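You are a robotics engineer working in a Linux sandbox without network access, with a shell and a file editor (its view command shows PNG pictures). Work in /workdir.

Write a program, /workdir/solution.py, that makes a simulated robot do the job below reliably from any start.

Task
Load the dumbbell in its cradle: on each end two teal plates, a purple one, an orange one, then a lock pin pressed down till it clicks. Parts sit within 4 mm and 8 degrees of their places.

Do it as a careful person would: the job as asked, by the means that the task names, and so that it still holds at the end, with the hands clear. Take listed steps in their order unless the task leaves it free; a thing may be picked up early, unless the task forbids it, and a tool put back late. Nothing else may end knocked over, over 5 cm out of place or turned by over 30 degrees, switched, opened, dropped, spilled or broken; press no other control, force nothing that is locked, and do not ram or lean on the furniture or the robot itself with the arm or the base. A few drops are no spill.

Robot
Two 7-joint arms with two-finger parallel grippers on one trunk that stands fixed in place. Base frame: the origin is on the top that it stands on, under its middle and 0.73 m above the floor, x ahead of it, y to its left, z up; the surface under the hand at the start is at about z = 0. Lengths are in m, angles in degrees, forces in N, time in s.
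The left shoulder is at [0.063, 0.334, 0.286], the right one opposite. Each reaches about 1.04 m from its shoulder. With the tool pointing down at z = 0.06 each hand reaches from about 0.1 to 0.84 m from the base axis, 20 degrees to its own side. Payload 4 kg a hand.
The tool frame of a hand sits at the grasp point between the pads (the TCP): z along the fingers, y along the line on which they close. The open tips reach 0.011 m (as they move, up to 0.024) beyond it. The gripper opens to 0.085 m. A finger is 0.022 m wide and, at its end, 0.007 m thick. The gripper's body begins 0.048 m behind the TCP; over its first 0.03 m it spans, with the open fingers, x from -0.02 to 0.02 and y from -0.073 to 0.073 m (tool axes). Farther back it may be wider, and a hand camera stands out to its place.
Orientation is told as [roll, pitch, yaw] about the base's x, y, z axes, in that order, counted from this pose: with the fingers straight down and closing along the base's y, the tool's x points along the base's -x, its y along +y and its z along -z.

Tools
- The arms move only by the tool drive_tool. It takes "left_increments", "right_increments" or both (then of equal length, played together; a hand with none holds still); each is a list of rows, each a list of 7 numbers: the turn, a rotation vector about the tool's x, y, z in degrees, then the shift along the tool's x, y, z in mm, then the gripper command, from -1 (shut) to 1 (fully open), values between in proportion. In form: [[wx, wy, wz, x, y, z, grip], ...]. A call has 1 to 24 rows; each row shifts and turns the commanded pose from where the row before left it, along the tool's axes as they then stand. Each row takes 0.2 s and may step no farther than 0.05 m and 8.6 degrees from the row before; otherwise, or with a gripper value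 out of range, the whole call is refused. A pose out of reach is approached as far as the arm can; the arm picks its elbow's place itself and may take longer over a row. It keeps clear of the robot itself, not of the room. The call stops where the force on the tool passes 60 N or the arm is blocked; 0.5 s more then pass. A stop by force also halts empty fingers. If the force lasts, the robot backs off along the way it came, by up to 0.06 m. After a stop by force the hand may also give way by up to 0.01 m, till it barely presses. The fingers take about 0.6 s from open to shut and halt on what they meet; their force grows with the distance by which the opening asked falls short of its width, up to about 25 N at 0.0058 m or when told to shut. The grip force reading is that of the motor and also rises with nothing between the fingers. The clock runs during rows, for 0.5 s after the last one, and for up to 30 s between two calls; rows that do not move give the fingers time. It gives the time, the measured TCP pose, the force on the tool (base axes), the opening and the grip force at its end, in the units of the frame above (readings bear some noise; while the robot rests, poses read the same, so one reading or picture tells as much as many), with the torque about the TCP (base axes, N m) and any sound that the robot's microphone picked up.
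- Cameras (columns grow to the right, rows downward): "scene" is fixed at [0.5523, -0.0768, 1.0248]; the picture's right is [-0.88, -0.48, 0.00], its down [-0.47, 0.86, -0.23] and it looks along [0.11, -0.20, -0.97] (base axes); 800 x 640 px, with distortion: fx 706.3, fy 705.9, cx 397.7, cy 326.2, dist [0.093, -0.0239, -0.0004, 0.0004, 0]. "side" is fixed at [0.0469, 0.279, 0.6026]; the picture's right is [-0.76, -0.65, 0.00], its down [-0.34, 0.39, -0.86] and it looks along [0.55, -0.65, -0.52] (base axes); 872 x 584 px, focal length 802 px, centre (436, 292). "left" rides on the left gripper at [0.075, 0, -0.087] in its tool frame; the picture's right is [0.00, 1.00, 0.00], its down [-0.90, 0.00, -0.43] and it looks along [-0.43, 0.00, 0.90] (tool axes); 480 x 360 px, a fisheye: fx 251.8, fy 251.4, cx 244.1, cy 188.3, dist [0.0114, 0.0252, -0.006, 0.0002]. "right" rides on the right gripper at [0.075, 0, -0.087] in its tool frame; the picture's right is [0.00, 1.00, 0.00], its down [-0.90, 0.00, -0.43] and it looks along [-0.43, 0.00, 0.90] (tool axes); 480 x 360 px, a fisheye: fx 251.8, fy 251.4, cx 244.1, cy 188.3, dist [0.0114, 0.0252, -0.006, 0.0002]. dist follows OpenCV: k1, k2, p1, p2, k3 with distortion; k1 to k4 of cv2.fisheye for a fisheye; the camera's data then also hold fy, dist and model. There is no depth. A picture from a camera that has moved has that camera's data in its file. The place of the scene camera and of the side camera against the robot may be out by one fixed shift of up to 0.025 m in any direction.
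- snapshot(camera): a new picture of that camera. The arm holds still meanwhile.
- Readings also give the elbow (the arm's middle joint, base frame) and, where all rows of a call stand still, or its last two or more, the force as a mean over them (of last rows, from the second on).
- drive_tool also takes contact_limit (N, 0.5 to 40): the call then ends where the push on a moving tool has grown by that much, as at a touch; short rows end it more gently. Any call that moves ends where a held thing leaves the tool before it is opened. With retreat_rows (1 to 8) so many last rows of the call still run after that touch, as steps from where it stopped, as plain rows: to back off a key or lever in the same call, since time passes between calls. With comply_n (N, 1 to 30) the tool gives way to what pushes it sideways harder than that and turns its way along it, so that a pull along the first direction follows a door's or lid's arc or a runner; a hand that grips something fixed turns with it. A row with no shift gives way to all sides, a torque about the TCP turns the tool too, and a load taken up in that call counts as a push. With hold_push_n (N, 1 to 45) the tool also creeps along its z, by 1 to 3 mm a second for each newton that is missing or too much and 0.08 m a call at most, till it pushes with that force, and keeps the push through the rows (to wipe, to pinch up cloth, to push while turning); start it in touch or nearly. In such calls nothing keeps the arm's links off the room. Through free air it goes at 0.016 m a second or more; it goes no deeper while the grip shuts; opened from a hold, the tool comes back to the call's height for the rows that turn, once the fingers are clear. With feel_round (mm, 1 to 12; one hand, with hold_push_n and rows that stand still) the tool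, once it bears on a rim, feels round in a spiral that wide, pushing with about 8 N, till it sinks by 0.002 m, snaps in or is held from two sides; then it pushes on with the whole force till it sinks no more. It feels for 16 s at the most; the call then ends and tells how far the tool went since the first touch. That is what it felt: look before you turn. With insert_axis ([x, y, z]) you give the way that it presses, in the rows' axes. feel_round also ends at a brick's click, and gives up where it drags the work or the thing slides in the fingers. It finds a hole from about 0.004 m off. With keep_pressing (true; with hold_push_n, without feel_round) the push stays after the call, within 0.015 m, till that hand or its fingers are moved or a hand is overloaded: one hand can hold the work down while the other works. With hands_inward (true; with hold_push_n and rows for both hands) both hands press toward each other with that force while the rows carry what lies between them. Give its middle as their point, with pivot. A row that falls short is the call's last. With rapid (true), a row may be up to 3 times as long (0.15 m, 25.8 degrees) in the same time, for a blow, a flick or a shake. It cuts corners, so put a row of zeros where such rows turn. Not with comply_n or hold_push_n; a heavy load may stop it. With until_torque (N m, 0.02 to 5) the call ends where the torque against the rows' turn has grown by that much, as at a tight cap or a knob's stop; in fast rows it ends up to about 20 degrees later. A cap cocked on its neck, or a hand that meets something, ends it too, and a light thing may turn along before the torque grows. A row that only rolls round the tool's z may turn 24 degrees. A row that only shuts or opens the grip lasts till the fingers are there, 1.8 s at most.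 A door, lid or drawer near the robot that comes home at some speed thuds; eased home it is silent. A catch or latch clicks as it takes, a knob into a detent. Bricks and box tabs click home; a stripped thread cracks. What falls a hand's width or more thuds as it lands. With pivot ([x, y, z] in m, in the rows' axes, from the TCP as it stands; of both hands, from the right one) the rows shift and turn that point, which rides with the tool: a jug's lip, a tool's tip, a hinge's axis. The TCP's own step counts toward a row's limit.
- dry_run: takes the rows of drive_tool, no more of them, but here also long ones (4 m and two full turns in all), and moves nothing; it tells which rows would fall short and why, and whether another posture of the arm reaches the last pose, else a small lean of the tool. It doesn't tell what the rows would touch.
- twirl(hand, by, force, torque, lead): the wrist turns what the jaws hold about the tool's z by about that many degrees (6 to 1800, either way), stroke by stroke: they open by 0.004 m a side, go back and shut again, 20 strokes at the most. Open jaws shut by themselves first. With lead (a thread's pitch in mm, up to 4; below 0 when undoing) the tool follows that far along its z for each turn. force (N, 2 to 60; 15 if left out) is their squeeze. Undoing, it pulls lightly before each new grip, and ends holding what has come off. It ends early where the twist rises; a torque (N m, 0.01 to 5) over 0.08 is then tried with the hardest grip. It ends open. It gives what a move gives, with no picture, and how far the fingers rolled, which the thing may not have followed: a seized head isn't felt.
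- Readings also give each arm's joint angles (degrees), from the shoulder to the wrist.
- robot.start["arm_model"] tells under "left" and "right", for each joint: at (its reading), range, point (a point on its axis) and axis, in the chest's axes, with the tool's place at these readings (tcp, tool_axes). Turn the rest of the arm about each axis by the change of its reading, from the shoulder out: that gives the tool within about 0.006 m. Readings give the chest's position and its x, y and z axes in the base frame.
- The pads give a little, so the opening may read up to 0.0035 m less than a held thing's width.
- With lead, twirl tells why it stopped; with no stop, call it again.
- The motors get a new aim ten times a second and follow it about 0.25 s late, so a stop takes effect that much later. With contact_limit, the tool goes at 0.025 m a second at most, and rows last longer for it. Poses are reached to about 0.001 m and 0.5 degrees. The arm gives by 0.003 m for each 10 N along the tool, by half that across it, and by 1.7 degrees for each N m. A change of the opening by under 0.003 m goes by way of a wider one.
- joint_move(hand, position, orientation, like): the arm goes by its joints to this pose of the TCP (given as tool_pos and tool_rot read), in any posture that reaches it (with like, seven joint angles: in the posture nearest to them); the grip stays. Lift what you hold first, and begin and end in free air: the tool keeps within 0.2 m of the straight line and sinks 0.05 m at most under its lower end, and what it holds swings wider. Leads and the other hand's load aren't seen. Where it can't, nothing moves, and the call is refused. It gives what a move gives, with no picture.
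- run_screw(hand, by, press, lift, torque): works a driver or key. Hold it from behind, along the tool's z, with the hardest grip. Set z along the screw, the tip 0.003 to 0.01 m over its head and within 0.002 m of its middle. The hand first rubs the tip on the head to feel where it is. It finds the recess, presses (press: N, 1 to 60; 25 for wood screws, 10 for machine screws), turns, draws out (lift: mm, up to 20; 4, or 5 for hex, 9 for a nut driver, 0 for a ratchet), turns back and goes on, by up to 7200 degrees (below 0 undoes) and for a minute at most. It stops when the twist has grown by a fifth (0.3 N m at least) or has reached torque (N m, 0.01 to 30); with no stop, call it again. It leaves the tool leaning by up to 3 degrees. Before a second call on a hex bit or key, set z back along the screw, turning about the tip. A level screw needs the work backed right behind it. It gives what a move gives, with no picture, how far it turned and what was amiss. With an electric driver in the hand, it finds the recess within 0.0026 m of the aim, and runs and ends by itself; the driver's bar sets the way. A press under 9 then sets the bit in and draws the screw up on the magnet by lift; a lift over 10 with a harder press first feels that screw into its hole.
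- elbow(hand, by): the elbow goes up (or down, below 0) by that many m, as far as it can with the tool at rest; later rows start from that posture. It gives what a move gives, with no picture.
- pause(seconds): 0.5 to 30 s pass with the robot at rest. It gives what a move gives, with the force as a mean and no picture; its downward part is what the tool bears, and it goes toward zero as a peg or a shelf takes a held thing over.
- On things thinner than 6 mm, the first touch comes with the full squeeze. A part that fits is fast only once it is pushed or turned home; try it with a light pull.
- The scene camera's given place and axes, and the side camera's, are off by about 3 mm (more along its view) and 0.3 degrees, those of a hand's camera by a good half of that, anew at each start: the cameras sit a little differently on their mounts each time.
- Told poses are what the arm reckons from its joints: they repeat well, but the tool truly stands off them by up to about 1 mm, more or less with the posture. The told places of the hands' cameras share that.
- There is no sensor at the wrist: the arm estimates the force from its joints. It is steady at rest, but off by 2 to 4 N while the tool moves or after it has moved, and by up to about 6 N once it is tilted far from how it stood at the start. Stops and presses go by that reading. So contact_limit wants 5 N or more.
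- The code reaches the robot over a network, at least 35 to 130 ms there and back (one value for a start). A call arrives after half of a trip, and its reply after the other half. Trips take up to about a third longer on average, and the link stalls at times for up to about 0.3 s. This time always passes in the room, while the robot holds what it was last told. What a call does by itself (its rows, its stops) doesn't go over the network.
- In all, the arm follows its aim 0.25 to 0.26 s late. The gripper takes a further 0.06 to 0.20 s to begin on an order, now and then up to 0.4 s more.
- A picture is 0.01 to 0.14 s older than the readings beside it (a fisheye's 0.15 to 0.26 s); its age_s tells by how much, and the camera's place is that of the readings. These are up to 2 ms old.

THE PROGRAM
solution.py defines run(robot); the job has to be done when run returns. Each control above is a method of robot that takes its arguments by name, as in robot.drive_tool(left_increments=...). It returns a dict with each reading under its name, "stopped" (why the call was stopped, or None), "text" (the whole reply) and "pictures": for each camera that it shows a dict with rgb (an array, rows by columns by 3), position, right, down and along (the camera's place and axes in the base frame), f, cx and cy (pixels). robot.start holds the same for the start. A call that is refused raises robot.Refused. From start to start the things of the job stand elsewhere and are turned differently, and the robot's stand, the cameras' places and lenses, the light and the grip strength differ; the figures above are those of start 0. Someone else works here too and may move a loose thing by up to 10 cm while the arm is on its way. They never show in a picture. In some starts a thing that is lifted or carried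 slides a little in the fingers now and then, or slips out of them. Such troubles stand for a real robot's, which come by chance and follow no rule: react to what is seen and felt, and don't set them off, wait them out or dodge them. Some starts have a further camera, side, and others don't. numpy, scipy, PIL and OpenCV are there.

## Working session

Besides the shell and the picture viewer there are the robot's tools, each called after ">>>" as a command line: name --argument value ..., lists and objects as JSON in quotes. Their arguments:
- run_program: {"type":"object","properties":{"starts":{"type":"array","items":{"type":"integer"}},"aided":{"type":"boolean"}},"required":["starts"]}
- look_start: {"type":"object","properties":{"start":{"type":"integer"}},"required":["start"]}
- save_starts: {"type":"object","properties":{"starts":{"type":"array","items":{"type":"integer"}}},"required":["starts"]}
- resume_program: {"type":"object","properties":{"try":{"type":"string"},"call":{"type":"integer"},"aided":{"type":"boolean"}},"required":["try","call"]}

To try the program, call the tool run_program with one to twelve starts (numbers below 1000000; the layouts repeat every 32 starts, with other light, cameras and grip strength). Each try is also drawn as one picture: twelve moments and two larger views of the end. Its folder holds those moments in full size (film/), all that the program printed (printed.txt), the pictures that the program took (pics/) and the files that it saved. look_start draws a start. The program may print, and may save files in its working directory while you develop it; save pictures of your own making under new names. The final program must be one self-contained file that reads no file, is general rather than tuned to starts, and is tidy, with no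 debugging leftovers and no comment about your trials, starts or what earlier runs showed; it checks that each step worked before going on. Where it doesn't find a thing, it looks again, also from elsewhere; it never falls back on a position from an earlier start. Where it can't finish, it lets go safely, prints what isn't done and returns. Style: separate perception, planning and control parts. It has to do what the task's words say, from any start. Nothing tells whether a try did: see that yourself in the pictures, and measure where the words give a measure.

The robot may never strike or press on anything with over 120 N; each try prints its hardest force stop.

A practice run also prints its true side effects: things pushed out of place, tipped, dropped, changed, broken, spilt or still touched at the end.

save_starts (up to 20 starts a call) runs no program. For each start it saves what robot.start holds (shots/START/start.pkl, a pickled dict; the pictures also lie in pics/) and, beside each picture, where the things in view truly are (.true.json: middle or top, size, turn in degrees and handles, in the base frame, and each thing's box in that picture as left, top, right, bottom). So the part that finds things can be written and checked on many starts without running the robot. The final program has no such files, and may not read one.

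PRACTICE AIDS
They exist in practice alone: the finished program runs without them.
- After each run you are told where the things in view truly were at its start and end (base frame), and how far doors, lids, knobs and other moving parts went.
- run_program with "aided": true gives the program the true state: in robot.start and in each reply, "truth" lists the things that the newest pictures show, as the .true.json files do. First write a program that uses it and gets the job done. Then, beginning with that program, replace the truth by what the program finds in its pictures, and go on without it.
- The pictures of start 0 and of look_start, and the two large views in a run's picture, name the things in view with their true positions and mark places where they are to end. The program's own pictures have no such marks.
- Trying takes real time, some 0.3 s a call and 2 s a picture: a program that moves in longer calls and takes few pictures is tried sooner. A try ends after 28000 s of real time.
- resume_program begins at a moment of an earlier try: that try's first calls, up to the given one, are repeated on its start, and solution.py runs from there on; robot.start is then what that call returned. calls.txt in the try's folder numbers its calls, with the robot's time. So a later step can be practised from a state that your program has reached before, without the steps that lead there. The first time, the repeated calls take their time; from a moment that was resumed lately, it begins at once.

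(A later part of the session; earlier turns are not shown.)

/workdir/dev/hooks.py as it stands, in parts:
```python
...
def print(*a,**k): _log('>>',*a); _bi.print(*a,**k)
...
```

```bash
cd /workdir; cat src/54_planner.py src/50_reach.py src/60_arm.py
```

```text
# ======================================================================================
# Planning, part 3: motions that keep clear of everything
# ======================================================================================

Placement = namedtuple("Placement", "berth seat short")
Transfer = namedtuple("Transfer", "thing grasp placement")
Haul = namedtuple("Haul", "thing grasp goal")
Poke = namedtuple("Poke", "thing start end")
# A push from start to end, which should take the thing to its home. The arm gives, so it is aimed beyond.
Stroke = namedtuple("Stroke", "thing home opening start end overruns force")

HOVER, RETREAT, LIFT, HEADROOM = 70 * MM, 60 * MM, 30 * MM, 12 * MM
TRAVEL_MARGIN = 16 * MM
END_ZONE, END_MARGIN = 60 * MM, 6 * MM      # where a carry begins and ends, the things have just been seen
SLIDE_ROOM = 12 * MM                # under a carried thing, which may slide down in the fingers
STEEPEST_LEAN = 66
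STRADDLE_OPENING, POKE_GAP = 28 * MM, 3 * MM
SHOVE_OVERRUN, SHOVE_FORCE = 2 * MM, 18
PRESS_OVERRUNS, PRESS_FORCE = np.arange(3, 16, 3) * MM, 35


@functools.lru_cache(maxsize=None)
def hand_skin(gap_mm):
    return np.vstack([gripper_shape(gap_mm).skin, WRIST.skin])


def corners_between(start, end):
    """Places for a bend in the way between two places, the shortest ways first."""
    low, high = np.minimum(start, end) - (40 * MM, 0), np.maximum(start, end) + (40 * MM, 0)
    corners = np.array(list(itertools.product(*np.linspace(low, high, 5).T)))
    lengths = np.linalg.norm(corners - start, axis=1) + np.linalg.norm(corners - end, axis=1)
    return list(corners[np.argsort(lengths)])


class Planner:
    """Plans among a set of things. Close work keeps the margin; chance varies the choices."""

    def __init__(self, reach, things, margin, chance=lambda: 0.0):
        self.reach, self.things, self.margin, self.chance = reach, list(things), margin, chance
        self.obstacles = {obstacle: obstacle.bounds for obstacle in (BENCH, *self.things)}
        self.grasps = functools.lru_cache(None)(lambda thing: list(grasps_for(thing)))
        self.rough_grasps = functools.lru_cache(None)(lambda thing: list(rough_grasps_for(thing)))
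        self.can_grip = functools.lru_cache(None)(self._can_grip)

    def supposing(self, gone=(), added=()):
        things = [thing for thing in self.things if thing not in gone]
        return Planner(self.reach, [*things, *added], self.margin, self.chance)

    def _touched(self, points, margin, ignored=()):
        """The obstacles that come nearer to the points than the margin."""
        coordinates = np.ascontiguousarray(points.T)
        for obstacle, (low, high) in self.obstacles.items():
            if obstacle not in ignored:
                near = np.ones(len(points), bool)
                for values, least, most in zip(coordinates, low - margin, high + margin):
                    near &= (values > least) & (values < most)
                if near.any() and obstacle.clearance(points[near], margin + MM) < margin:
                    yield obstacle

    def _sweeps(self, skin, frames, margin, ignored=()):
        """Whether the points keep the margin in all the frames. A few of them are tried first."""
        batches = itertools.chain([np.vstack([apply(frame, skin[::17]) for frame in frames])],
                                  (apply(frame, skin) for frame in frames))
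        return not any(any(self._touched(points, margin, ignored)) for points in batches)

    def _passes(self, opening, *waypoints, ignored=()):
        """Whether the hand can go straight from pose to pose in close work."""
        tools = [waypoints[0], *self.reach.path(waypoints, 10 * MM)]
        clear = self._sweeps(hand_skin(round(opening / MM)), tools, self.margin, ignored)
        return clear and self.reach.allows(waypoints)

    def _crossing(self, ends, corner):
        """Poses from one end to the other: straight, or by way of a corner."""
        if corner is not None:
            straight = self.reach.path(ends, 20 * MM)
            before, after = (np.linalg.norm(corner - tool[:3, 3]) for tool in ends)
            bend = straight[int(before / (before + after) * (len(straight) - 1))]
            ends = [ends[0], pose(corner, bend[:3, :3]), ends[1]]
        return [ends[0], *map(self.reach.within, self.reach.path(ends, 40 * MM))]

    def _is_roomy(self, across, skin, load):
        """Whether the hand, and the load that it may have, keep their margins on the way across."""
        tools = np.array([across[0], *self.reach.path(across, 14 * MM if load else 20 * MM)])
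        distances = np.linalg.norm(tools[:, None, :3, 3] - tools[[0, -1], :3, 3], axis=-1)
        at_ends = distances.min(1) < END_ZONE
        end_margin = np.clip(distances.max() / 2, MM, END_MARGIN if load else TRAVEL_MARGIN)
        return all(self._sweeps(skin, frames, margin)
                   and (load is None or self._sweeps(load.skin, pose(-SLIDE_ROOM * Z) @ frames, margin))
                   for frames, margin in ((tools[~at_ends], TRAVEL_MARGIN), (tools[at_ends], end_margin))
                   if len(frames))

    def route(self, start, end, opening, load=None, corners=()):
        """Waypoints up, across and down, as low as is safe.

        The load is a thing in the tool frame. By one of the corners (x, y), the way may lead round obstacles.
        """
        skin = hand_skin(round(opening / MM))
        skin = skin if load is None else np.vstack([skin, load.skin])
        beside = [list(self._touched(apply(tool, skin), MM)) for tool in (start, end)]
        lowest = (min if corners else max)(start[2, 3], end[2, 3])
        for height in np.arange(lowest, 0.42, 8 * MM if corners else 15 * MM):
            ends = [self.reach.within(shifted(tool, max(height - tool[2, 3], 0) * Z)) for tool in (start, end)]
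            legs = [self.reach.path(leg, 10 * MM) for leg in zip((start, end), ends)]
            for corner in (None, *(np.r_[corner, height] for corner in corners)):
                across = self._crossing(ends, corner)
                if (self.reach.allows(across[1:]) and self._is_roomy(across, skin, load)
                        and all(self._sweeps(skin, leg, MM, near) for leg, near in zip(legs, beside))):
                    return [*across, end]
        return None

    def _can_grip(self, thing, grasp):
        tool = thing.frame @ grasp.stance
        return (self._passes(grasp.width, tool, ignored=[thing]) and self._passes(grasp.opening, tool)
                and self._passes(grasp.opening, tool, self.reach.backed(tool, HOVER)))

    def is_grippable(self, thing):
        return any(self.can_grip(thing, grasp) for grasp in self.grasps(thing))

    def _is_vacant(self, thing, berth, seat):
        """Whether the thing itself can slide into the seat."""
        frames = [berth.frame(seat, short) for short in np.arange(3 * MM, berth.lead + 5 * MM, 5 * MM)]
        others = [obstacle for obstacle in self.obstacles if obstacle.kind in ("backdrop", berth.host.kind)]
        return self._sweeps(thing.shape.skin, frames, 0, [thing, *others])

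    def placement(self, thing, grasp, berth, seat):
        """How far the hand can take the thing into the seat and still let go; None if not far enough."""
        def tool(short):
            return berth.frame(seat, short) @ grasp.hold

        opening = min(grasp.width + RELEASE_PLAY, FULL_OPENING)
        if not self._passes(grasp.width, tool(berth.slack), tool(berth.lead), ignored=[thing]):
            return None
        for short in np.arange(0, berth.slack + MM / 2, MM):
            if self._passes(opening, tool(short), ignored=[thing]):
                clear = self._passes(opening, tool(short), self.reach.backed(tool(short), RETREAT), ignored=[thing])
                return Placement(berth, seat, short) if clear else None
        return None

    def transfer(self, thing, berth, held=None):
        """The easiest way to take the thing to the berth, or None. It may be held in some grasp already."""
        if not (self._is_vacant(thing, berth, berth.seats[0]) and (held or self.is_grippable(thing))):
            return None
        grasps = [held] if held else self.grasps(thing)
        stances, holds = np.array([(grasp.stance, grasp.hold) for grasp in grasps]).swapaxes(0, 1)
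        places = berth.host.frame @ np.array(berth.seats) @ holds[:, None]
        lined_up = pose(-berth.lead * berth.host.frame[:3, :3] @ berth.inward) @ places
        costs = self.reach.effort(thing.frame @ stances) + [grasp.cost + self.chance() for grasp in grasps]
        costs = costs[:, None] + np.maximum(self.reach.effort(places), self.reach.effort(lined_up))
        costs[lean_of(places) > STEEPEST_LEAN] = np.inf
        while np.isfinite(costs.min()):
            chosen, seat = np.unravel_index(costs.argmin(), costs.shape)
            grasp = grasps[chosen]
            if not (held or self.can_grip(thing, grasp)):
                costs[chosen] = np.inf
                continue
            placement = self.placement(thing, grasp, berth, berth.seats[seat])
            if placement and self.carry(thing, grasp, thing.frame @ grasp.stance, placement):
                return Transfer(thing, grasp, placement)
            costs[(np.abs(places - places[chosen, seat]) < [0.03, 0.03, 0.03, 3 * MM]).all((2, 3))] = np.inf
        return None

    def carry(self, thing, grasp, start, placement, low=False):
        """The route of a held thing to a little above where it is lined up.

        A low route goes round things rather than over them, so that what slips does not fall far.
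        """
        berth = placement.berth
        end = self.reach.within(shifted(berth.frame(placement.seat, berth.lead) @ grasp.hold, HEADROOM * Z))
        corners = corners_between(start[:2, 3], end[:2, 3]) if low else ()
        return self.supposing([thing]).route(start, end, grasp.width, thing.at(inverse(grasp.hold)), corners)

    def slides(self, things, shift):
        """Whether the things can slide that far together. They may graze what they stand on or lie against."""
        points = np.vstack([thing.skin for thing in things])
        grazed = list(self._touched(points, self.margin + MM, things))
        frames = [pose(share * shift) for share in np.linspace(0, 1, 13)[1:]]
        return (self._sweeps(points, frames, self.margin, [*things, *grazed])
                and self._sweeps(points + 2 * MM * Z, frames, -1.5 * MM, things))

    def haul(self, thing, riders, shift):
        """Slides a gripped thing, with what stands in it."""
        grasps = [grasp for grasp in (*self.grasps(thing), *self.rough_grasps(thing)) if self.can_grip(thing, grasp)]
        for grasp in sorted(grasps, key=lambda grasp: grasp.cost + self.reach.effort(thing.frame @ grasp.stance)):
            start = thing.frame @ grasp.stance
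            end = shifted(start, shift)
            if self._passes(grasp.opening, start, end, self.reach.backed(end, RETREAT), ignored=[thing, *riders]):
                return Haul(thing, grasp, shifted(thing.frame, shift))
        return None

    def poke(self, thing, shift):
        """Pushes a loose part along with the tips of the shut fingers."""
        way, fingers, points = unit(shift), gripper_shape(0).skin, thing.skin
        behind = -((points - thing.position) @ way)[np.abs((points - thing.position) @ np.cross(Z, way)) < 12 * MM].min()
        starts = []
        for yaw, lean, height in itertools.product(range(0, 360, 30), range(-60, 61, 15), (5, 9, 13, 30)):
            axes = turn(Z, yaw) @ turn(Y, lean) @ DOWN
            tool = pose(np.r_[thing.position[:2], points[:, 2].min() + height * MM] - finger_reach(0) * axes[:, 2], axes)
            hand = apply(tool, fingers)
            hand = hand[hand[:, 2] < points[:, 2].max() - 3 * MM]
            if len(hand):
                starts.append(shifted(tool, -(((hand - thing.position) @ way).max() + behind + POKE_GAP) * way))
        strokes = [(start, shifted(start, shift + POKE_GAP * way)) for start in starts if self._passes(0, start)]
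        stroke = self._clearest(strokes, 0, [thing])
        return stroke and Poke(thing, *stroke)

    def _clearest(self, pairs, opening, ignored):
        """The easiest of some straight strokes that the hand can make."""
        for start, end in sorted(pairs, key=lambda pair: self.reach.effort(pair[0]) + self.chance()):
            if (self._passes(opening, start, end, ignored=ignored)
                    and self._passes(opening, start, self.reach.backed(start, HOVER), ignored=ignored)
                    and self._passes(opening, end, self.reach.backed(end, RETREAT), ignored=ignored)):
                return start, end
        return None

    def shove(self, dumbbell, end):
        """Pushes the plates of one end home with the sides of the fingers, astride the sleeve.

        A bar that stands out to this end is pushed on till it is in the middle of the cradle.
        """
        bar, plates = dumbbell.bar, dumbbell.plates(end)
        home, loose = plate_place(len(plates) - 1), dumbbell.looseness(end)
        behind = PLATE_THICKNESS[plates[-1].kind] / 2 + FINGER_HALF_WIDTH
        pairs = []
        for spin, flip in itertools.product(range(-40, 41, 10), (1, -1)):
            axes = turn(X, spin) @ axes_from(-Z, flip * Y)
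            astride = pose(axes @ [0, 0, 7 * MM - finger_reach(STRADDLE_OPENING)], axes)
            start, stop = (bar.frame @ shifted(astride, end * (middle + behind) * X)
                           for middle in (home + max(loose, 0) + 9 * MM, home))
            pairs.append((self.reach.within(start, 4), stop))
        stroke = self._clearest(pairs, STRADDLE_OPENING, plates)
        overrun = SHOVE_OVERRUN + np.clip(end * dumbbell.offset[0], 0, 3 * MM)
        return stroke and Stroke(plates[-1], shifted(plates[-1].frame, -end * loose * bar.axis), STRADDLE_OPENING,
                                 *stroke, [overrun], SHOVE_FORCE)

    def pull_off(self, dumbbell, end):
        """Draws the outermost plate off the sleeve. Left near the sleeve's end, its weight tips the bar."""
        plate = dumbbell.plates(end)[-1]
        outward = unit((plate.position - dumbbell.bar.position) * [1, 1, 0])
        along = np.linalg.norm(plate.position - dumbbell.bar.position)
        return self.haul(plate, [], (BAR_END + 30 * MM - along) * outward)

    def press(self, dumbbell, end):
        """Presses a pin down with the tips of the shut fingers, clear of the plates."""
        bar, pin, rise = dumbbell.bar, dumbbell.pin(end), dumbbell.pin_rise(end)
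        top = pin_mouth(end) + PIN_HEAD * Z + end * 4.5 * MM * X
        pairs = []
        for spin, flip in itertools.product((0, -8, 8, -16, 16), (1, -1)):
            axes = turn(X, spin) @ axes_from(-Z, flip * Y)
            pairs.append([bar.frame @ pose(top + above * Z - finger_reach(0) * axes[:, 2], axes)
                          for above in (max(rise, 5 * MM) + 8 * MM, 0)])
        stroke = self._clearest(pairs, 0.0, [pin])
        return stroke and Stroke(pin, shifted(pin.frame, -rise * Z), 0.0, *stroke, PRESS_OVERRUNS, PRESS_FORCE)

    def vantage(self, target, yaw, slant, distance):
        """A clear pose from which the camera looks at the target, slanted towards its own side."""
        for less, farther in itertools.product((0, 8, 16, 24), (0, 0.04, 0.08)):
            axes = downward(yaw)
            axes = turn(axes[:, 1], angle_between(Z, CAMERA_SIGHT) - slant + less) @ axes
            for lean in range(0, 45, 5):
                outward = turn(np.cross(target - self.reach.shoulder, Z), lean)
                tool = viewpoint(target, outward @ axes, distance + farther)
                if self.reach.allows(tool):
                    if self._sweeps(hand_skin(round(FULL_OPENING / MM)), [tool], TRAVEL_MARGIN):
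                        return tool
                    break
        return None
# ======================================================================================
# Planning, part 1: what the arm can reach
# ======================================================================================

DOWN = np.diag([-1.0, 1.0, -1.0])
FULL_OPENING = 0.085
CAMERA_PLACE = np.array([0.075, 0.0, -0.087])
CAMERA_SIGHT = unit([-0.43, 0.0, 0.90])


def downward(yaw, lean=(0, 0, 0)):
    """Tool axes: fingers down at this yaw, then leant by a rotation vector (degrees)."""
    return Rotation.from_rotvec(lean, degrees=True).as_matrix() @ turn(Z, yaw) @ DOWN


def lean_of(tool):
    return angle_between(-Z, tool[..., :3, 2])


def viewpoint(target, axes, distance):
    """The tool pose from which the hand's camera has the target in the middle of its picture."""
    return pose(target - axes @ (CAMERA_PLACE + distance * CAMERA_SIGHT), axes)


class Reach:
    """The arm as a shoulder, an elbow that is up and a wrist."""

    def __init__(self, start, hand):
        model = start["arm_model"][hand]
        chest = pose(start["chest position"], np.array(start["chest axes"]).T)
        joints = apply(chest, model["point"])
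        self.shoulder = np.r_[joints[0, :2], joints[1, 2]]
        self.upper = np.linalg.norm(joints[3] - joints[1])
        self.fore = np.linalg.norm(joints[5] - joints[3])
        self.hand = np.linalg.norm(apply(chest, model["tcp"]) - joints[5])
        self.limits = np.abs(model["range"]).max(1)
        self.longest = self.upper + self.fore - 9 * MM

    def span(self, tool):
        """From the shoulder to the wrist."""
        return tool[..., :3, 3] - self.hand * tool[..., :3, 2] - self.shoulder

    def effort(self, tools):
        """How awkward each pose is: about 0 with the fingers down at middle range, infinite out of reach."""
        span = self.span(tools)
        length, outward = np.linalg.norm(span, axis=-1, keepdims=True), unit(span)
        cosine = np.clip((self.upper ** 2 + length ** 2 - self.fore ** 2) / (2 * self.upper * length), -1, 1)
        upper = self.upper * (cosine * outward + np.sqrt(1 - cosine ** 2) * unit(Z - outward[..., 2:] * outward))
        fore, fingers, length = span - upper, tools[..., :3, 2], length[..., 0]
        roll = np.maximum(*(angle_between(np.cross(a, b), tools[..., :3, 1]) for a, b in ((fingers, fore), (span, Z))))
        allowed = ((length < self.longest) & (angle_between(upper, fore) < self.limits[3] - 8)
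                   & (angle_between(fore, fingers) < self.limits[5] - 4) & (roll < self.limits[6] - 30))
        effort = ((lean_of(tools) / 25) ** 2 + (np.maximum(length - self.longest + 0.04, 0) / 0.02) ** 2
                  + np.maximum(0.35 - length, 0) / 0.03 + (roll / 130) ** 8 - 0.2 * tools[..., 1, 0])
        return np.where(allowed, effort, np.inf)

    def allows(self, tools):
        return np.isfinite(self.effort(np.asarray(tools))).all()

    def within(self, tool, most=40):
        """The pose, leant as little as it takes to bring it into reach."""
        if self.allows(tool):
            return tool
        span = self.span(tool)
        way = np.sign(np.linalg.norm(span) - 0.7 * self.longest)
        leant = np.array([turned(tool, np.cross(span, Z), way * lean) for lean in range(most + 1)])
        return leant[np.isfinite(self.effort(leant)).argmax()]

    def backed(self, tool, distance):
        """The pose drawn back along the fingers."""
        return self.within(shifted(tool, -distance * tool[:3, 2]))

    def _lean_and_yaw(self, tool):
        """The inverse of `downward`, with the yaw counted within the last joint's range."""
        lean = unit(np.cross(-Z, tool[:3, 2])) * lean_of(tool)
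        level = Rotation.from_rotvec(-lean, degrees=True).as_matrix() @ tool[:3, :3] @ DOWN
        middle = bearing(self.span(tool)) + 180
        return lean, middle + wrapped(bearing(level[:, 0]) - middle)

    def path(self, waypoints, step, swing=8.0):
        """Poses along straight lines, close enough to be rows; the wrist never rolls past its end."""
        poses = []
        for start, end in zip(waypoints, waypoints[1:]):
            (lean0, yaw0), (lean1, yaw1) = self._lean_and_yaw(start), self._lean_and_yaw(end)
            if abs(wrapped(yaw1 - yaw0)) < 20:
                yaw1 = yaw0 + wrapped(yaw1 - yaw0)
            shift = end[:3, 3] - start[:3, 3]
            angle = abs(yaw1 - yaw0) + np.linalg.norm(lean1 - lean0)
            count = int(np.ceil(max(np.linalg.norm(shift) / step, angle / swing, 1e-9)))
            poses += [pose(start[:3, 3] + share * shift,
                           downward(yaw0 + share * (yaw1 - yaw0), lean0 + share * (lean1 - lean0)))
                      for share in np.arange(1, count + 1) / count]
        return poses
# ======================================================================================
# Control, part 1: one arm
# ======================================================================================

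class Trouble(Exception):
    """A step did not go as planned."""


def between(start, end, share):
    return start @ twist_pose(share * pose_twist(inverse(start) @ end))


class Arm:
    """Moves one hand in the base frame. `aim` is the pose last commanded."""

    MAX_ROWS = 24

    def __init__(self, robot, hand):
        self.robot, self.hand = robot, hand
        self.reply = robot.start
        self.reach = Reach(robot.start, hand)
        self.camera = Camera()
        self.aim = self.tool
        self.opening = self.gap
        self._fell_short = False

    def _read(self, name):
        return np.array(self.reply[f"{self.hand}_{name}"], float)

    @property
    def tool(self):
        axes = Rotation.from_euler("xyz", self._read("tool_rot"), degrees=True).as_matrix()
        return pose(self._read("tool_pos"), axes @ DOWN)

    @property
    def gap(self):
        return float(self._read("finger_gap"))

    @property
    def cramped(self):
        """Whether a move has fallen short in the present posture, or the shoulder has swung over."""
        return self._fell_short or abs(self._read("joint angles")[0]) > 110

    @property
    def heard_click(self):
        return any(sound in str(self.reply.get("heard")) for sound in ("snap", "click"))

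    def _row(self, start, end):
        twist = pose_twist(inverse(start) @ end)
        command = np.clip(2 * self.opening / FULL_OPENING - 1, -1, 1)
        return [float(value) for value in (*np.degrees(twist[3:]), *(twist[:3] / MM), command)]

    def _aim_after_stop(self, poses):
        """A stop leaves the aim on the rows' line, as far along as the tool got."""
        tool = self.tool
        passed = [between(start, end, share) for start, end in zip(poses, poses[1:])
                  for share in np.linspace(0, 1, 26)]
        nearest = min(passed, key=lambda frame: np.linalg.norm(frame[:3, 3] - tool[:3, 3]))
        off, askew = separation(nearest, tool)
        return nearest if off < 3 * MM and askew < 2 else tool

    def _drive(self, poses, **options):
        """Drives through the poses, one row each. Returns why it stopped early, or None."""
        for first in range(0, len(poses), self.MAX_ROWS):
            batch = [self.aim, *poses[first:first + self.MAX_ROWS]]
            rows = [self._row(start, end) for start, end in zip(batch, batch[1:])]
            self.reply = self.robot.drive_tool(**{f"{self.hand}_increments": rows}, **options)
            if self.reply["stopped"]:
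                self.aim = self._aim_after_stop(batch)
                return self.reply["stopped"]
            self.aim = batch[-1]
        return None

    def move(self, *waypoints, step=30 * MM, rest=0):
        """Moves through free air, then stands still for some rows."""
        poses = self.reach.path([self.aim, *waypoints], step)
        if not rest and all(np.allclose(frame, self.aim, atol=1e-4) for frame in poses):
            return
        stopped = self._drive(poses + poses[-1:] * rest)
        if stopped:
            raise Trouble(f"the {self.hand} arm was stopped: {stopped}")
        off, askew = separation(self.tool, self.aim)
        if off > 8 * MM or askew > 4:
            self.aim, self._fell_short = self.tool, True
            raise Trouble(f"the {self.hand} arm fell short by {off / MM:.0f} mm and {askew:.0f} degrees")

    def feel(self, *waypoints, force, step=5 * MM):
        """Moves slowly till it meets that force. Returns how far short of the last waypoint it ended."""
        way = [self.aim, *waypoints]
        self._drive(self.reach.path(way, step, swing=3), contact_limit=force)
        return (way[-1] - self.tool)[:3, 3] @ unit((way[-1] - way[-2])[:3, 3])

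    def set_opening(self, opening):
        self.opening = min(opening, FULL_OPENING)
        self._drive([self.aim])

    def unwind(self, tool, posture):
        """Goes to the pose by the joints, into the posture nearest to the given angles."""
        angles = Rotation.from_matrix(tool[:3, :3] @ DOWN).as_euler("xyz", degrees=True)
        self.reply = self.robot.joint_move(hand=self.hand, position=tool[:3, 3].tolist(),
                                           orientation=angles.tolist(), like=list(posture))
        self.aim, self._fell_short = self.tool, False

    def raise_elbow(self):
        """Brings the elbow back up if it has swung aside."""
        span = self.reach.span(self.tool)
        if angle_between(np.cross(span, self._read("elbow") - self.reach.shoulder), np.cross(span, Z)) > 25:
            self.reply = self.robot.elbow(hand=self.hand, by=0.2)

    def trim(self):
        """At rest, takes up half of the lag between aim and tool; the rest is friction, which varies."""
        self.aim = between(self.aim, self.tool, 0.5)

    def look(self):
        """A picture from the hand's camera; the arm has to be at rest."""
        self.trim()
        picture = self.robot.snapshot(camera=self.hand)["pictures"][self.hand]
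        return View(picture, self.camera, [Thing("gripper", gripper_shape(round(self.gap / MM)), self.tool)])
```

```bash
cd /workdir; export OMP_NUM_THREADS=1 OPENBLAS_NUM_THREADS=1; cat dev/v10.py; sed -n 622,657p runs/022_start136/log.txt | grep -v "shot\|elbow\|confirm \(rack\|rest\|teal\|pur\|ora\)" | cut -c1-170 | sed -E 's/q \[[^]]*\]//' | tail -12; python3 - <<'E'
import glob,re,collections
C=collections.Counter();F=[]
for f in sorted(glob.glob('/workdir/runs/0[12]*/log.txt')):
    L=open(f).read().split('\n')
    for i,l in enumerate(L):
        if l.startswith('STEP Stroke pin'):
            D=[]
            for m in L[i+1:i+40]:
                if m.startswith(('STEP','>>','SURV')): break
                if "'contact_limit': 35" in m: D.append((float(re.search(r'F \[[^,]*, [^,]*, ([^\]]*)\]',m).group(1)),'snap' in m))
            if D: C[(len(D),D[-1][1])]+=1;F.append((f.split('/')[-2],l.split()[3],D))
print(sorted(C.items()))
for x in F:
    if len(x[2])>=5 or not x[2][-1][1]: print(x)
E
```

```text
# v10.py RUN shots... : zoomed crops round the held/confirmed thing, raw | overlay (state AFTER the first confirm of that shot)
exec(open('/workdir/dev/lib.py').read())
run=sys.argv[1];S=run_shots(run);N=notes(run);ims=[];H=int(os.environ.get('H',70));s=int(os.environ.get('S',3))
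for a in sys.argv[2:]:
    i=int(a);k=[j for j,n in enumerate(N) if n[0]=='confirm' and n[1]==i+1][0]
    n=N[k];idx=n[4];sc=scene_of(N[min(k+1,len(N)-1)][2] if len(N[min(k+1,len(N)-1)][2])==len(n[2]) else n[2]);v=view_of(S[i],n[3]);t=sc.things[idx]
    t=t if np.linalg.norm(t.position-n[2][idx][1][:3,3])<.02 else make(t.kind,n[2][idx][1]);c=v.project(t.position[None])[0];x0,y0=int(np.clip(c[0]-H,0,480-2*H))*s,int(np.clip(c[1]-H,0,360-2*H))*s
    raw=(255*(img(v,s)/255.)**.7).astype(np.uint8);ov=show(v,[t],sc.things,s,im=raw.copy())
    im=np.vstack([x[y0:y0+2*H*s,x0:x0+2*H*s] for x in (raw,ov)]).copy();cv2.putText(im,a,(5,20),0,.6,(0,0,255),2);ims.append(im)
cv2.imwrite('/workdir/v/a.png',np.hstack(ims))
  [417] drive 5  t 707.2 [610.9, -164.9, 216.7] [0.4, 5.7, -114.9] F [-0.9, 0.8, -1.3] gap 84.9 0.1  
  [418] drive 4  t 708.5 [610.7, -164.8, 216.5] [0.2, 5.7, -114.9] F [-0.4, 1.8, -1.4] gap 84.9 0.2  
  [420] drive 6  t 710.3 [411.0, -165.5, 217.1] [0.1, 10.7, -115.0] F [0.1, 0.2, -2.2] gap 84.9 0.0  
  [421] drive 4  t 711.6 [410.6, -165.5, 200.5] [-0.2, 10.5, -115.0] F [-0.1, -0.3, 0.4] gap 84.9 0.0  
    confirm bar True a0.69/91 moved [-0.5, 0.0, -0.0] 0.0deg err [1.0, -1.1, 0.0] tilt 0
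    confirm pin True a0.98/45 moved [0.1, 0.1, 0.0] 0.2deg err [0.5, -1.0, -0.0] tilt 0
    confirm pin True a0.91/23 moved [-0.0, -0.1, -4.9] 0.1deg err [0.5, -1.3, -0.1] tilt 1
SURVEY missing [] cradle [641, -416, 0]  | rack [764, -224, 0]  | rack [484, -195, 0]  | teal [700, -416, 58]  | teal [580, -416, 58]  | teal [568, -416, 58]  | purple [5
  [423] drive 5  t 715.5 [410.5, -165.6, 330.6] [0.0, 10.6, -115.0] F [-0.6, 1.5, -0.9] gap 84.9 0.0  
  [424] drive 21  t 720.2 [270.3, -359.0, 330.4] [-0.1, 0.2, 89.9] F [-0.6, 2.4, -1.3] gap 84.9 0.1  
  [425] drive 4  t 721.5 [270.5, -359.1, 330.4] [-0.1, 0.1, 89.8] F [-1.1, 1.8, -0.8] gap 84.9 0.1  
>> The dumbbell is loaded and locked.
[((1, False), 14), ((1, True), 73), ((2, False), 5), ((2, True), 22), ((3, False), 1), ((3, True), 1), ((5, False), 1)]
('017_start17', '[644.7,', [(7.6, False)])
('017_start24', '[642.1,', [(4.9, False)])
('017_start24', '[430.5,', [(9.5, False)])
('017_start25', '[643.4,', [(9.2, False)])
('017_start25', '[643.4,', [(8.6, False)])
('018_start46', '[433.4,', [(6.4, False), (11.0, False)])
('018_start46', '[645.1,', [(6.0, False), (9.8, False)])
('018_start49', '[644.3,', [(7.0, False)])
('018_start49', '[644.3,', [(6.1, False)])
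('018_start49', '[644.3,', [(6.4, False)])
('021_start29', '[646.1,', [(5.6, False), (8.6, False)])
('021_start5', '[644.2,', [(7.8, False)])
('021_start5', '[644.2,', [(8.2, False)])
('021_start5', '[644.2,', [(8.6, False)])
('021_start5', '[644.2,', [(7.6, False), (11.4, False)])
('022_start136', '[745.9,', [(7.0, False), (9.2, False)])
('022_start136', '[745.9,', [(7.0, False), (10.6, False), (14.5, False), (18.4, False), (22.1, False)])
('022_start138', '[434.9,', [(9.8, False)])
('022_start139', '[694.6,', [(6.0, False)])
('022_start139', '[694.6,', [(7.9, False), (11.9, False), (15.2, False)])
('022_start157', '[644.2,', [(7.8, False)])
```

```bash
cd /workdir; for r in 022_start136 022_start139 021_start5 022_start157; do echo == $r; awk '/^STEP Stroke pin/{p=1} /^SURVEY|STEP Haul|STEP Transfer/{p=0} p' runs/$r/log.txt | grep "STEP\|contact_limit': 35\|feel\|>>\|confirm pin\|heard" | sed -E 's/q \[[^]]*\]//; s/\{.contact_limit.: 35\}//' | cut -c1-165 | grep -v "feel short -[01]\.[0-9]$" | head -34; done
```

```text
== 022_start136
STEP Stroke pin [533.9, -416.0, 82.6]  cpu 45
  [331] drive 6  t 575.3 [529.9, -415.9, 109.4] [-0.2, -0.2, 179.6] F [-2.1, 0.9, 8.5] gap 0.0 25.7  heard: snap {'heard': 'snap'}
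    feel short 3.2
    confirm pin True a1.00/29 moved [0.0, -0.1, -0.1] 0.0deg err [0.3, -1.2, -0.1] tilt 1
STEP Stroke pin [746.0, -416.3, 93.3]  cpu 48
  [373] drive 10  t 644.0 [750.7, -412.4, 111.3] [8.2, -0.1, -180.0] F [-1.5, 1.1, 8.4] gap 0.0 26.2  heard: snap {'heard': 'snap'}
    feel short 5.3
    confirm pin True a1.00/37 moved [-0.1, 0.1, 4.5] 0.1deg err [0.9, -1.2, 3.5] tilt 1
STEP Stroke pin [745.9, -416.2, 81.5]  cpu 48
  [381] drive 6  t 655.2 [751.0, -413.1, 111.0] [8.2, 0.0, 179.6] F [-2.0, 1.1, 7.0] gap 0.0 26.3  
    feel short 5.0
  [382] drive 1  t 656.0 [751.3, -412.9, 109.9] [8.2, 0.0, 179.6] F [-2.8, 1.0, 9.2] gap 0.0 25.9  
    feel short 6.9
    confirm pin True a0.89/38 moved [-0.0, -0.0, 4.8] 0.1deg err [0.9, -1.2, 4.8] tilt 1
STEP Stroke pin [745.9, -416.2, 81.8]  cpu 49
  [390] drive 6  t 667.3 [750.6, -409.8, 109.8] [15.9, 0.1, 179.8] F [-1.9, -0.8, 7.0] gap 0.0 25.7  
    feel short 4.5
  [391] drive 1  t 668.0 [750.9, -409.8, 109.7] [15.9, 0.1, 179.8] F [-3.2, -0.2, 10.6] gap 0.0 26.2  
    feel short 7.4
  [392] drive 1  t 668.8 [751.3, -409.9, 109.5] [16.0, 0.1, 179.8] F [-4.7, 0.2, 14.5] gap 0.0 25.9  
    feel short 10.2
  [393] drive 1  t 669.5 [751.3, -410.0, 109.3] [16.0, 0.2, 179.8] F [-5.6, 1.0, 18.4] gap 0.0 26.3  
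    feel short 13.0
  [394] drive 1  t 670.3 [751.4, -410.0, 109.2] [16.0, 0.3, 179.8] F [-6.8, 1.4, 22.1] gap 0.0 26.3  
    feel short 15.9
>> Setback: the right arm fell short by 11 mm and 0 degrees.
>> Setback: the right arm fell short by 12 mm and 0 degrees.
    confirm pin True a0.98/45 moved [0.1, 0.1, 0.0] 0.2deg err [0.5, -1.0, -0.0] tilt 0
    confirm pin True a0.91/23 moved [-0.0, -0.1, -4.9] 0.1deg err [0.5, -1.3, -0.1] tilt 1
== 022_start139
STEP Stroke pin [482.9, -465.5, 93.6]  cpu 575
  [434] drive 10  t 834.0 [479.0, -465.4, 110.0] [-0.2, 0.2, -180.0] F [0.1, 2.1, 10.5] gap 0.0 31.1  heard: snap {'heard': 'snap'}
    feel short 3.8
    confirm pin True a0.90/29 moved [-0.1, -0.0, 0.2] 0.1deg err [-0.8, -0.5, -0.8] tilt 0
STEP Stroke pin [694.6, -465.5, 93.0]  cpu 577
  [476] drive 10  t 907.1 [699.5, -466.0, 111.3] [-0.1, 0.1, -179.8] F [-1.8, 0.0, 9.0] gap 0.0 31.1  
    feel short 5.1
  [477] drive 1  t 908.0 [699.1, -465.9, 109.2] [-0.1, 0.1, -179.8] F [-1.9, 0.3, 10.3] gap 0.0 31.0  heard: snap {'heard': 'snap'}
    feel short 6.0
    confirm pin True a0.95/37 moved [-0.0, -0.0, 4.5] 0.1deg err [-0.4, -0.5, 4.5] tilt 1
STEP Stroke pin [694.6, -465.6, 81.5]  cpu 578
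  [485] drive 6  t 920.2 [698.6, -465.5, 109.3] [0.1, 0.0, 179.8] F [-1.7, 0.3, 6.0] gap 0.0 31.0  
    feel short 3.1
    confirm pin True a0.89/37 moved [0.0, 0.0, 4.3] 0.0deg err [-0.4, -0.5, 4.3] tilt 1
STEP Stroke pin [694.6, -465.5, 81.3]  cpu 578
  [493] drive 6  t 932.6 [699.4, -459.2, 109.4] [15.9, 0.3, 179.7] F [-2.4, 1.9, 7.9] gap 0.0 30.3  
    feel short 4.1
  [494] drive 1  t 933.4 [699.7, -459.1, 109.3] [16.0, 0.3, 179.7] F [-4.4, 2.1, 11.9] gap 0.0 30.7  
    feel short 7.0
  [495] drive 1  t 934.3 [699.5, -459.1, 109.1] [16.0, 0.4, 179.7] F [-4.4, 3.0, 15.2] gap 0.0 30.7  
    feel short 9.8
    confirm pin True a0.97/37 moved [-0.1, -0.1, 0.4] 0.2deg err [-0.5, -0.6, 0.4] tilt 0
    confirm pin True a0.93/44 moved [0.0, -0.0, 0.4] 0.2deg err [-0.4, -0.6, -0.4] tilt 0
    confirm pin True a0.92/24 moved [0.1, -0.0, -0.5] 0.1deg err [-0.4, -0.8, -0.0] tilt 0
== 021_start5
STEP Stroke pin [432.1, -415.3, 82.3]  cpu 41
  [348] drive 6  t 610.1 [427.3, -421.7, 108.8] [-16.0, 0.2, 179.9] F [-3.8, -1.1, 12.0] gap 0.0 17.2  heard: snap {'heard': 'snap'}
    feel short 3.5
    confirm pin True a1.00/27 moved [0.1, 0.0, -0.6] 0.1deg err [-0.9, -0.3, -0.6] tilt 0
STEP Stroke pin [644.3, -415.2, 92.5]  cpu 43
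  [373] drive 9  t 655.0 [649.5, -415.4, 116.4] [0.2, -0.2, -179.9] F [-5.9, 1.2, 17.1] gap 0.0 13.1  
    feel short 10.2
  [374] drive 1  t 655.8 [648.7, -415.2, 110.1] [0.3, -0.3, -179.9] F [-5.4, 1.7, 12.4] gap 0.0 13.2  heard: snap {'heard': 'snap'}
    feel short 6.9
    confirm pin True a0.97/37 moved [-0.0, -0.1, 4.4] 0.1deg err [0.2, -0.3, 3.4] tilt 1
STEP Stroke pin [644.2, -415.3, 81.4]  cpu 44
  [382] drive 6  t 667.2 [649.9, -415.0, 109.5] [0.2, -0.1, -179.9] F [-3.6, 0.4, 7.8] gap 0.0 12.9  
    feel short 3.3
    confirm pin True a0.97/37 moved [0.0, 0.1, 4.4] 0.1deg err [0.3, -0.2, 3.4] tilt 0
STEP Stroke pin [644.2, -415.2, 81.4]  cpu 44
  [390] drive 6  t 678.9 [650.0, -411.2, 109.9] [7.8, -0.1, -179.8] F [-0.3, 1.5, 8.2] gap 0.0 18.8  
    feel short 3.9
    confirm pin True a0.97/37 moved [-0.0, 0.1, 4.3] 0.1deg err [0.2, -0.2, 3.3] tilt 0
STEP Stroke pin [644.2, -415.2, 81.3]  cpu 44
  [398] drive 6  t 690.2 [649.6, -415.7, 109.3] [0.0, 0.1, -179.8] F [-1.8, -0.7, 8.6] gap 0.0 13.2  
    feel short 3.1
    confirm pin True a1.00/37 moved [0.0, -0.1, 4.4] 0.1deg err [0.2, -0.3, 3.4] tilt 0
STEP Stroke pin [644.2, -415.3, 81.4]  cpu 44
  [406] drive 6  t 702.4 [649.3, -421.7, 109.5] [-15.9, 0.3, -179.9] F [-0.5, -0.2, 7.6] gap 0.0 18.2  
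    feel short 4.2
  [407] drive 1  t 703.1 [649.5, -422.4, 108.6] [-15.9, 0.3, -179.9] F [-3.2, 0.3, 11.4] gap 0.0 19.4  
    feel short 6.3
    confirm pin True a0.86/37 moved [-0.1, -0.0, 0.2] 0.1deg err [0.1, -0.3, 0.2] tilt 0
    confirm pin True a0.90/61 moved [-0.0, -0.1, 0.6] 0.1deg err [-0.4, -0.4, -0.1] tilt 0
    confirm pin True a0.89/70 moved [-0.0, 0.0, -0.4] 0.2deg err [-0.5, -0.1, -0.2] tilt 0
== 022_start157
STEP Stroke pin [432.3, -415.2, 82.9]  cpu 33
  [278] drive 6  t 494.9 [428.6, -415.8, 108.9] [0.0, 0.1, 179.7] F [-0.5, 0.3, 10.0] gap 0.0 22.9  heard: snap {'heard': 'snap'}
    feel short 2.7
    confirm pin True a0.86/29 moved [0.1, -0.0, -0.2] 0.1deg err [-0.6, -0.2, -0.2] tilt 0
STEP Stroke pin [644.3, -415.4, 93.0]  cpu 35
  [303] drive 10  t 539.9 [648.7, -416.0, 110.9] [0.1, 0.1, -180.0] F [-0.4, 0.0, 7.5] gap 0.0 23.2  
    feel short 4.7
  [304] drive 1  t 540.7 [649.2, -416.1, 108.9] [0.1, 0.0, -179.9] F [-1.9, 0.6, 10.1] gap 0.0 23.4  heard: snap {'heard': 'snap'}
    feel short 5.7
    confirm pin True a0.86/37 moved [-0.0, -0.1, 4.6] 0.1deg err [0.2, -0.5, 4.6] tilt 0
STEP Stroke pin [644.2, -415.5, 81.6]  cpu 35
  [312] drive 6  t 551.9 [648.5, -415.7, 109.3] [0.1, 0.1, -179.9] F [-1.6, 1.3, 7.8] gap 0.0 22.7  
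    feel short 3.1
    confirm pin True a0.94/36 moved [-0.0, 0.0, 0.2] 0.0deg err [0.2, -0.5, 0.2] tilt 0
    confirm pin True a0.94/65 moved [0.1, -0.0, 0.0] 0.1deg err [-0.0, -0.3, -0.2] tilt 0
    confirm pin True a0.93/90 moved [0.1, 0.0, -0.3] 0.1deg err [-0.0, -0.3, -0.2] tilt 0
```

```bash
cd /workdir; cat dev/x_flat.py | head -70; cat dev/x_drop.py; for d in runs/020_*; do echo -n "$d: "; grep -h "EXP\|RESULT" $d/log.txt | head -0; python3 - $d <<'E'
import sys,re
L=open(sys.argv[1]+'/log.txt').read().split('\n')
out=[]
for i,l in enumerate(L):
    if l.startswith('STEP Transfer teal') and '-> bench' in l:
        g=[re.search(r'gap ([\d.]+) ([\d.]+)',m).groups() for m in L[i+1:i+16] if 'drive 1  t' in m]
        end=next((m for m in L[i+1:] if m.startswith(('STEP','>>'))),'')
        out.append('%s/%s%s'%(*(g[0] if g else ('-','-')),'X' if 'Setback' in end or 'left the' in end else '+'))
print(' '.join(out))
E
done
```

```text
# ---- experiment: chord pinch on a flat teal plate ----
def _is_start(robot,starts):
    import pickle
    return any(np.allclose(pickle.load(open('/workdir/shots/%d/start.pkl'%s,'rb'))['right_joint angles'],robot.start['right_joint angles'],atol=.3) for s in starts)
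def _locate(job,plate,where):
    for yaw in (200,270,120):
        if not job.worker.look_from([(where*[1,1,0],yaw,10,0.3)]): continue
        T=[x for x in _SHOTS[-1]['truth'] if x['name']=='large weight plate' and x['centre'][2]<.048]
        if T: break
    x=min(T,key=lambda x:np.linalg.norm(x['centre']-where));flat=abs(wrapped(x['tilt'],180))<5
    if flat: plate.frame=pose(x['centre'],axes_along(Z))
    else:
        plate.frame=pose(x['centre'],plate.frame[:3,:3])
        if abs(plate.axis[2])>.1 or not job.scene.confirm(plate,[job.arm.look()]):
            job.scene.forget(plate);job._survey();plate=min(job.scene.of('teal'),key=lambda p:np.linalg.norm(p.position-x['centre']))
    if plate not in job.scene.things: job.scene.things.append(plate)
    _log('LOCATED',_mm(x['centre']),x['tilt'])
    return plate,flat
_work_real=Job._work
def _work_x(self):
    global UPENDING_LEAN,CHORD_HEIGHT
    if not _is_start(self.robot,XSTARTS): return _work_real(self)
    self._survey();w,ag,sc,arm=self.worker,self.agenda,self.scene,self.arm;c=sc.one('cradle')
    if arm.reply['time_s']>560: ag.setbacks=99;return
    plate=min(sc.of('teal'),key=lambda p:(sc.rack_of(p) is not None,p.position[0]>c.position[0],-p.position[0]))
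    spots=apply(c.frame,lattice(range(-270,-219,10),range(0,101,10),[44.3]))
    def room(s): return min(o.clearance(s[None],.1) for o in sc.without(plate))+min(s[0]-.33,0)
    spot=max(spots,key=room);_log('SPOT',_mm(spot),room(spot))
    def first(f): return next(filter(None,(f(ag.planner(m)) for m in MARGINS)),None)
    k=int(np.random.default_rng().integers(6));flat=lies_flat(plate)
    V=[(0,4.5),(24,1.5),(48,4.5),(0,1.5),(24,4.5),(48,1.5)]
    for trial in range(14):
        if arm.reply['time_s']>600: break
        if not flat:
            if np.linalg.norm((plate.position-spot)[:2])>.07: w.perform(first(lambda p:p.transfer(plate,bench_berth(spun(spot,[X,-X,Y,-Y],15)))))
            way=unit(plate.axis*[1,1,0]);way*=np.sign(way@(spot-plate.position)+1e-6)
            step=first(lambda p:p.poke(plate,.03*way));w.perform(step);sc.things.append(plate)
            plate,flat=_locate(self,plate,plate.position+.045*way)
            if not flat: _log('TRIAL not flat');continue
        UPENDING_LEAN,h=V[(k+trial)%6];CHORD_HEIGHT=h*MM
        if trial==3:
            CHORD_HEIGHT=1.5*MM;name='carry';step=first(lambda p:p.transfer(plate,bench_berth(spun(spot*[1,1,0]+.00575*Z,[Z,-Z],15))))
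        else:
            name='lean %d h %.1f'%(UPENDING_LEAN,h);step=first(lambda p:next(p.upendings(plate),[None])[0])
        if step is None: _log('TRIAL',name,'noplan');continue
        try:
            w.perform(step);r='ok'
            flat=lies_flat(plate)
        except Trouble as t:
            r='FAIL '+str(t)[:60];w.put_down();plate,flat=_locate(self,plate,plate.position)
        _log('TRIAL',name,r,'flat' if flat else 'up')
    ag.setbacks=99
Job._work=_work_x
XSTARTS=(1,2,4,10,12,13,16)
# ---- emulated slip-outs (dev only) ----
_DROP={'left':None,'rng':np.random.default_rng(),'budget':{'bar':1,'plate':3,'pinbar':3,'pin':1},'p':{'bar':.5,'plate':.35,'pinbar':.7,'pin':.3}}
_t0=Worker._transfer
def _transfer_x(self,thing,grasp,placement):
    k='plate' if thing.kind in PLATE_RADIUS else 'pinbar' if thing.kind=='pin' and placement.berth.host.kind=='bar' else thing.kind
    rng=_DROP['rng'];_DROP.update(worker=self,kind=k)
    _DROP['left']=int(rng.integers(2,24 if k=='bar' else 36)) if _DROP['budget'][k] and rng.random()<_DROP['p'][k] else None
    try: return _t0(self,thing,grasp,placement)
    finally: _DROP['left']=None
Worker._transfer=_transfer_x
_d0=Arm._drive
def _drive_x(self,poses,**o):
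    k=_DROP['left']
    if k is None or not _DROP['worker'].taken or self.opening>0: return _d0(self,poses,**o)
    if len(poses)<=k:
        _DROP['left']-=len(poses);return _d0(self,poses,**o)
    _DROP['left']=None;_DROP['budget'][_DROP['kind']]-=1
    pre=max(0,k-10)
    if pre: _d0(self,poses[:pre],**o)
    batch=[self.aim,*(poses+poses[-1:]*3)[pre:k+3]];rows=[self._row(a,b) for a,b in zip(batch,batch[1:])]
    for r in rows[k-pre:]: r[6]=2*min(self.gap+.014,.085)/.085-1
    self.reply=self.robot.drive_tool(right_increments=rows,**o);self.aim=self.tool
    _log('>> DROP',_DROP['kind'],np.round(batch[k-pre][:3,3]*1e3).tolist())
    _d0(self,[self.aim]*4)
    return 'emulated slip'
Arm._drive=_drive_x
runs/020_start1: 85.2/0.1+ 34.4/21.5+ 34.8/21.8+ 51.2/0.1+ 33.2/21.1+ 33.2/21.4+ 34.4/21.9+ 34.4/21.6+ 33.6/21.7+
runs/020_start10: 11.7/33.8X 11.7/34.3+ 34.3/33.4+ 34.3/33.5+ 33.7/33.3+ 33.2/33.5+ 34.8/34.1+ 33.7/33.7+ 34.3/33.5+ 34.1/34.3+
runs/020_start12: 11.5/39.8+ 34.7/39.8+ 34.7/39.7+ 0.0/29.5+ 34.4/39.5+ 34.4/38.3+ 34.7/39.9+ 0.0/29.8+ 34.4/40.0+
runs/020_start13: 11.6/28.9+ 34.3/28.8+ 33.7/28.6+ 34.3/28.5+ 34.7/28.9+ 0.0/18.3+ 34.3/28.9+ 34.3/28.3+ 34.3/28.6+
runs/020_start15: 11.6/22.2X 11.6/21.7+ 33.5/21.3+ 33.5/21.7+ 34.1/22.0+ 0.0/11.9+ 33.1/21.5+ 33.5/22.0+ 34.5/21.5+ 33.5/21.8+
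runs/020_start16: 11.5/27.4+ 33.6/27.5+ 11.5/27.8+ 33.6/28.4+ 34.0/27.6+ 34.0/27.3+ 34.5/27.0+ 33.6/27.8+ 34.0/27.4+ 34.0/27.5+
runs/020_start19: 11.6/33.0X 11.6/32.5+ 34.8/32.6+ 34.4/32.8+ 34.4/32.0+ 0.0/26.9+ 34.0/31.7+
runs/020_start2: 11.6/34.6+ 0.0/27.7+ 34.0/34.7+
runs/020_start24: 11.6/32.3+ 34.3/32.8+ 34.3/32.0X 11.6/33.2X 11.6/32.6+ 34.3/32.1+ 33.7/32.6+ 33.7/32.7+ 11.6/32.8X 11.6/32.5X
runs/020_start26: 11.5/26.1+ 34.8/26.1+ 34.1/25.7+ 34.8/25.8+ 34.1/25.5+ 34.1/25.5+ 33.1/25.6+ 34.8/25.8+ 34.8/25.6+
runs/020_start4: 11.6/40.9+ 33.7/40.8+ 34.3/40.7+ 33.7/40.7+ 33.7/41.1+ 11.6/40.7+ 34.0/40.9+ 34.3/40.6X 11.6/40.4+ 56.1/0.0X 56.1/0.0X 56.1/0.0X
runs/020_start6: 11.5/22.2+ 34.7/21.1+ 0.0/11.6+
```

```bash
cd /workdir; for d in runs/020_*; do echo -n "$d: "; python3 - $d <<'E'
import sys,re
L=open(sys.argv[1]+'/log.txt').read().split('\n')
out=[];g=None
for l in L:
    m=re.search(r'drive 1  t.* gap (3[2-5]\.\d) ([\d.]+)',l)
    if m and float(m.group(2))>10: g=m.groups()
    if l.startswith('TRIAL'): out.append(l[6:22].replace('FAIL the','X').replace('dip ','d').split(' the')[0]+('(%s)'%g[0] if g else ''));F=g or None;g=None
print(' | '.join(out))
E
done; grep -n "def gripper_shape" -A32 src/20_shapes.py; grep -n "def finger_reach" -A6 src/20_shapes.py
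```

```text
runs/020_start1: d4 FAIL z 50 (34.4) | d5 FAIL z 49 (34.8) | d6 FAIL z 34  | d3 FAIL z 54 (33.2) | d4 FAIL z 67 (33.2) | d5 FAIL z 49 (34.4) | d6 FAIL z 50 (34.4) | d3 FAIL z 46 (33.6)
runs/020_start10: d5 FAIL z 46 (34.3) | d6 ok(34.3) | d3 FAIL z 46 (33.7) | d4 ok(33.2) | d5 FAIL z 51 (34.8) | d6 ok(33.7) | d3 FAIL z 44 (34.3) | d4 ok(34.1)
runs/020_start12: d5 FAIL z 51 (34.7) | d6 ok(34.7) | d3 FAIL z 36  | d4 FAIL z 47 (34.4) | d5 FAIL z 49 (34.4) | d6 ok(34.7) | d3 FAIL z 36  | d4 FAIL z 48 (34.4)
runs/020_start13: d3 FAIL z 46 (34.3) | d4 ok(33.7) | d5 FAIL z 50 (34.3) | d6 FAIL z 54 (34.7) | d3 FAIL z 36  | d4 FAIL z 50 (34.3) | d5 FAIL z 50 (34.3) | d6 FAIL z 53 (34.3)
runs/020_start15: d4 ok(33.5) | d5 ok(33.5) | d6 ok(34.1) | d3 FAIL z 36  | d4 ok(33.1) | d5 ok(33.5) | d6 FAIL z 61 (34.5) | d3 FAIL z 46 (33.5)
runs/020_start16: d6 FAIL z 75 (33.6) | d3 FAIL z 46 (33.6) | d4 FAIL z 48 (34.0) | d5 FAIL z 49 (34.0) | d6 FAIL z 53 (34.5) | d3 FAIL z 49 (33.6) | d4 FAIL z 52 (34.0) | d5 FAIL z 70 (34.0)
runs/020_start19: d6 FAIL z 50 (34.8) | d3 FAIL z 45 (34.4) | d4 FAIL z 48 (34.4) | d5 FAIL z 31  | d6 FAIL z 102(34.0)
runs/020_start2: d3 FAIL z 33  | d4 FAIL z 48 (34.0)
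runs/020_start24: d5 FAIL z 51 (34.3) | d6 FAIL z 72 (34.3) | d6 FAIL z 53 (34.3) | d3 FAIL z 63 (33.7) | d4 FAIL z 74 (33.7)
runs/020_start26: d6 FAIL z 50 (34.8) | d3 FAIL z 43 (34.1) | d4 FAIL z 47 (34.8) | d5 FAIL z 52 (34.1) | d6 ok(33.6) | d3 FAIL z 42 (33.1) | d4 FAIL z 46 (34.8) | d5 FAIL z 51 (34.8)
runs/020_start4: d5 ok(33.7) | d6 ok(34.3) | d3 FAIL z 58 (33.7) | d4 FAIL z 75 (33.7) | d5 ok(34.0) | d6 FAIL z 75 (34.3) | d4 FAIL z 162
runs/020_start6: d6 FAIL z 59 (34.7) | d3 FAIL z 36 
122:def gripper_shape(gap_mm):
123-    """The fingers, their links and the gripper's body in the tool frame."""
124-    h, tip = gap_mm / 2, finger_reach(gap_mm * MM) / MM
125-    crank = (62 - 5 * (1 - gap_mm / 85) ** 2, -89.5 + 24 * (1 - gap_mm / 85))
126-
127-    def link(width, side, *joints):
128-        angles = np.arange(8) * np.pi / 4
129-        return prism((-width, width), [(side * (y + 6.5 * np.cos(a)), z + 6.5 * np.sin(a))
130-                                       for y, z in joints for a in angles])
131-
132-    solids = []
133-    for side in (-1, 1):
134-        solids += [box((-11, 11), mirrored((h, h + 7.5), side), (tip - 38, tip), "black"),
135-                   prism((-7.5, 7.5), [(side * (h + y), tip + z) for y, z in
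136-                                       ((7, -1), (13, -4), (14.5, -40), (7, -40))]),
137-                   link(13.5, side, (h + 7.7, tip - 44.5), (h + 25.7, tip - 51)),
138-                   link(19.5, side, (h + 7.7, tip - 51), (13.2, -77.5)),
139-                   link(13.5, side, (h + 25.7, tip - 51), crank)]
140-    body = [box((-20, 20), (-24, 24), (-70, -50)), box((-19, 19), (-43, 43), (-140, -64)),
141-            box((-30, 30), (-38, 38), (-145, -66))]
142-    return Shape(solids + body)
143-
144-
145-def wrist_shape():
146-    """The camera, its bracket and the wrist in the tool frame."""
147-    housing = [(x, y, z) for y in (-23, 23) for x, z in ((54, -95), (96, -75), (112, -108), (70, -128))]
148-    angles = np.arange(16) * np.pi / 8
149-    wrist = [(48 * np.cos(a), 48 * np.sin(a), z) for a in angles for z in (-125, -360)]
150-    bracket = box((30, 80), (-12, 12), (-150, -110))
151-    return Shape([Solid(np.array(housing) * MM), Solid(np.array(wrist) * MM), bracket], spacing=10 * MM)
152-
153-
154-WRIST = wrist_shape()
116:def finger_reach(gap):
117-    """How far the finger tips stand beyond the TCP at this opening."""
118-    return np.sqrt(0.0575 ** 2 - (gap / 2 - 0.0055) ** 2) - 0.033
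119-
120-
121-@functools.lru_cache(maxsize=None)
122-def gripper_shape(gap_mm):
```

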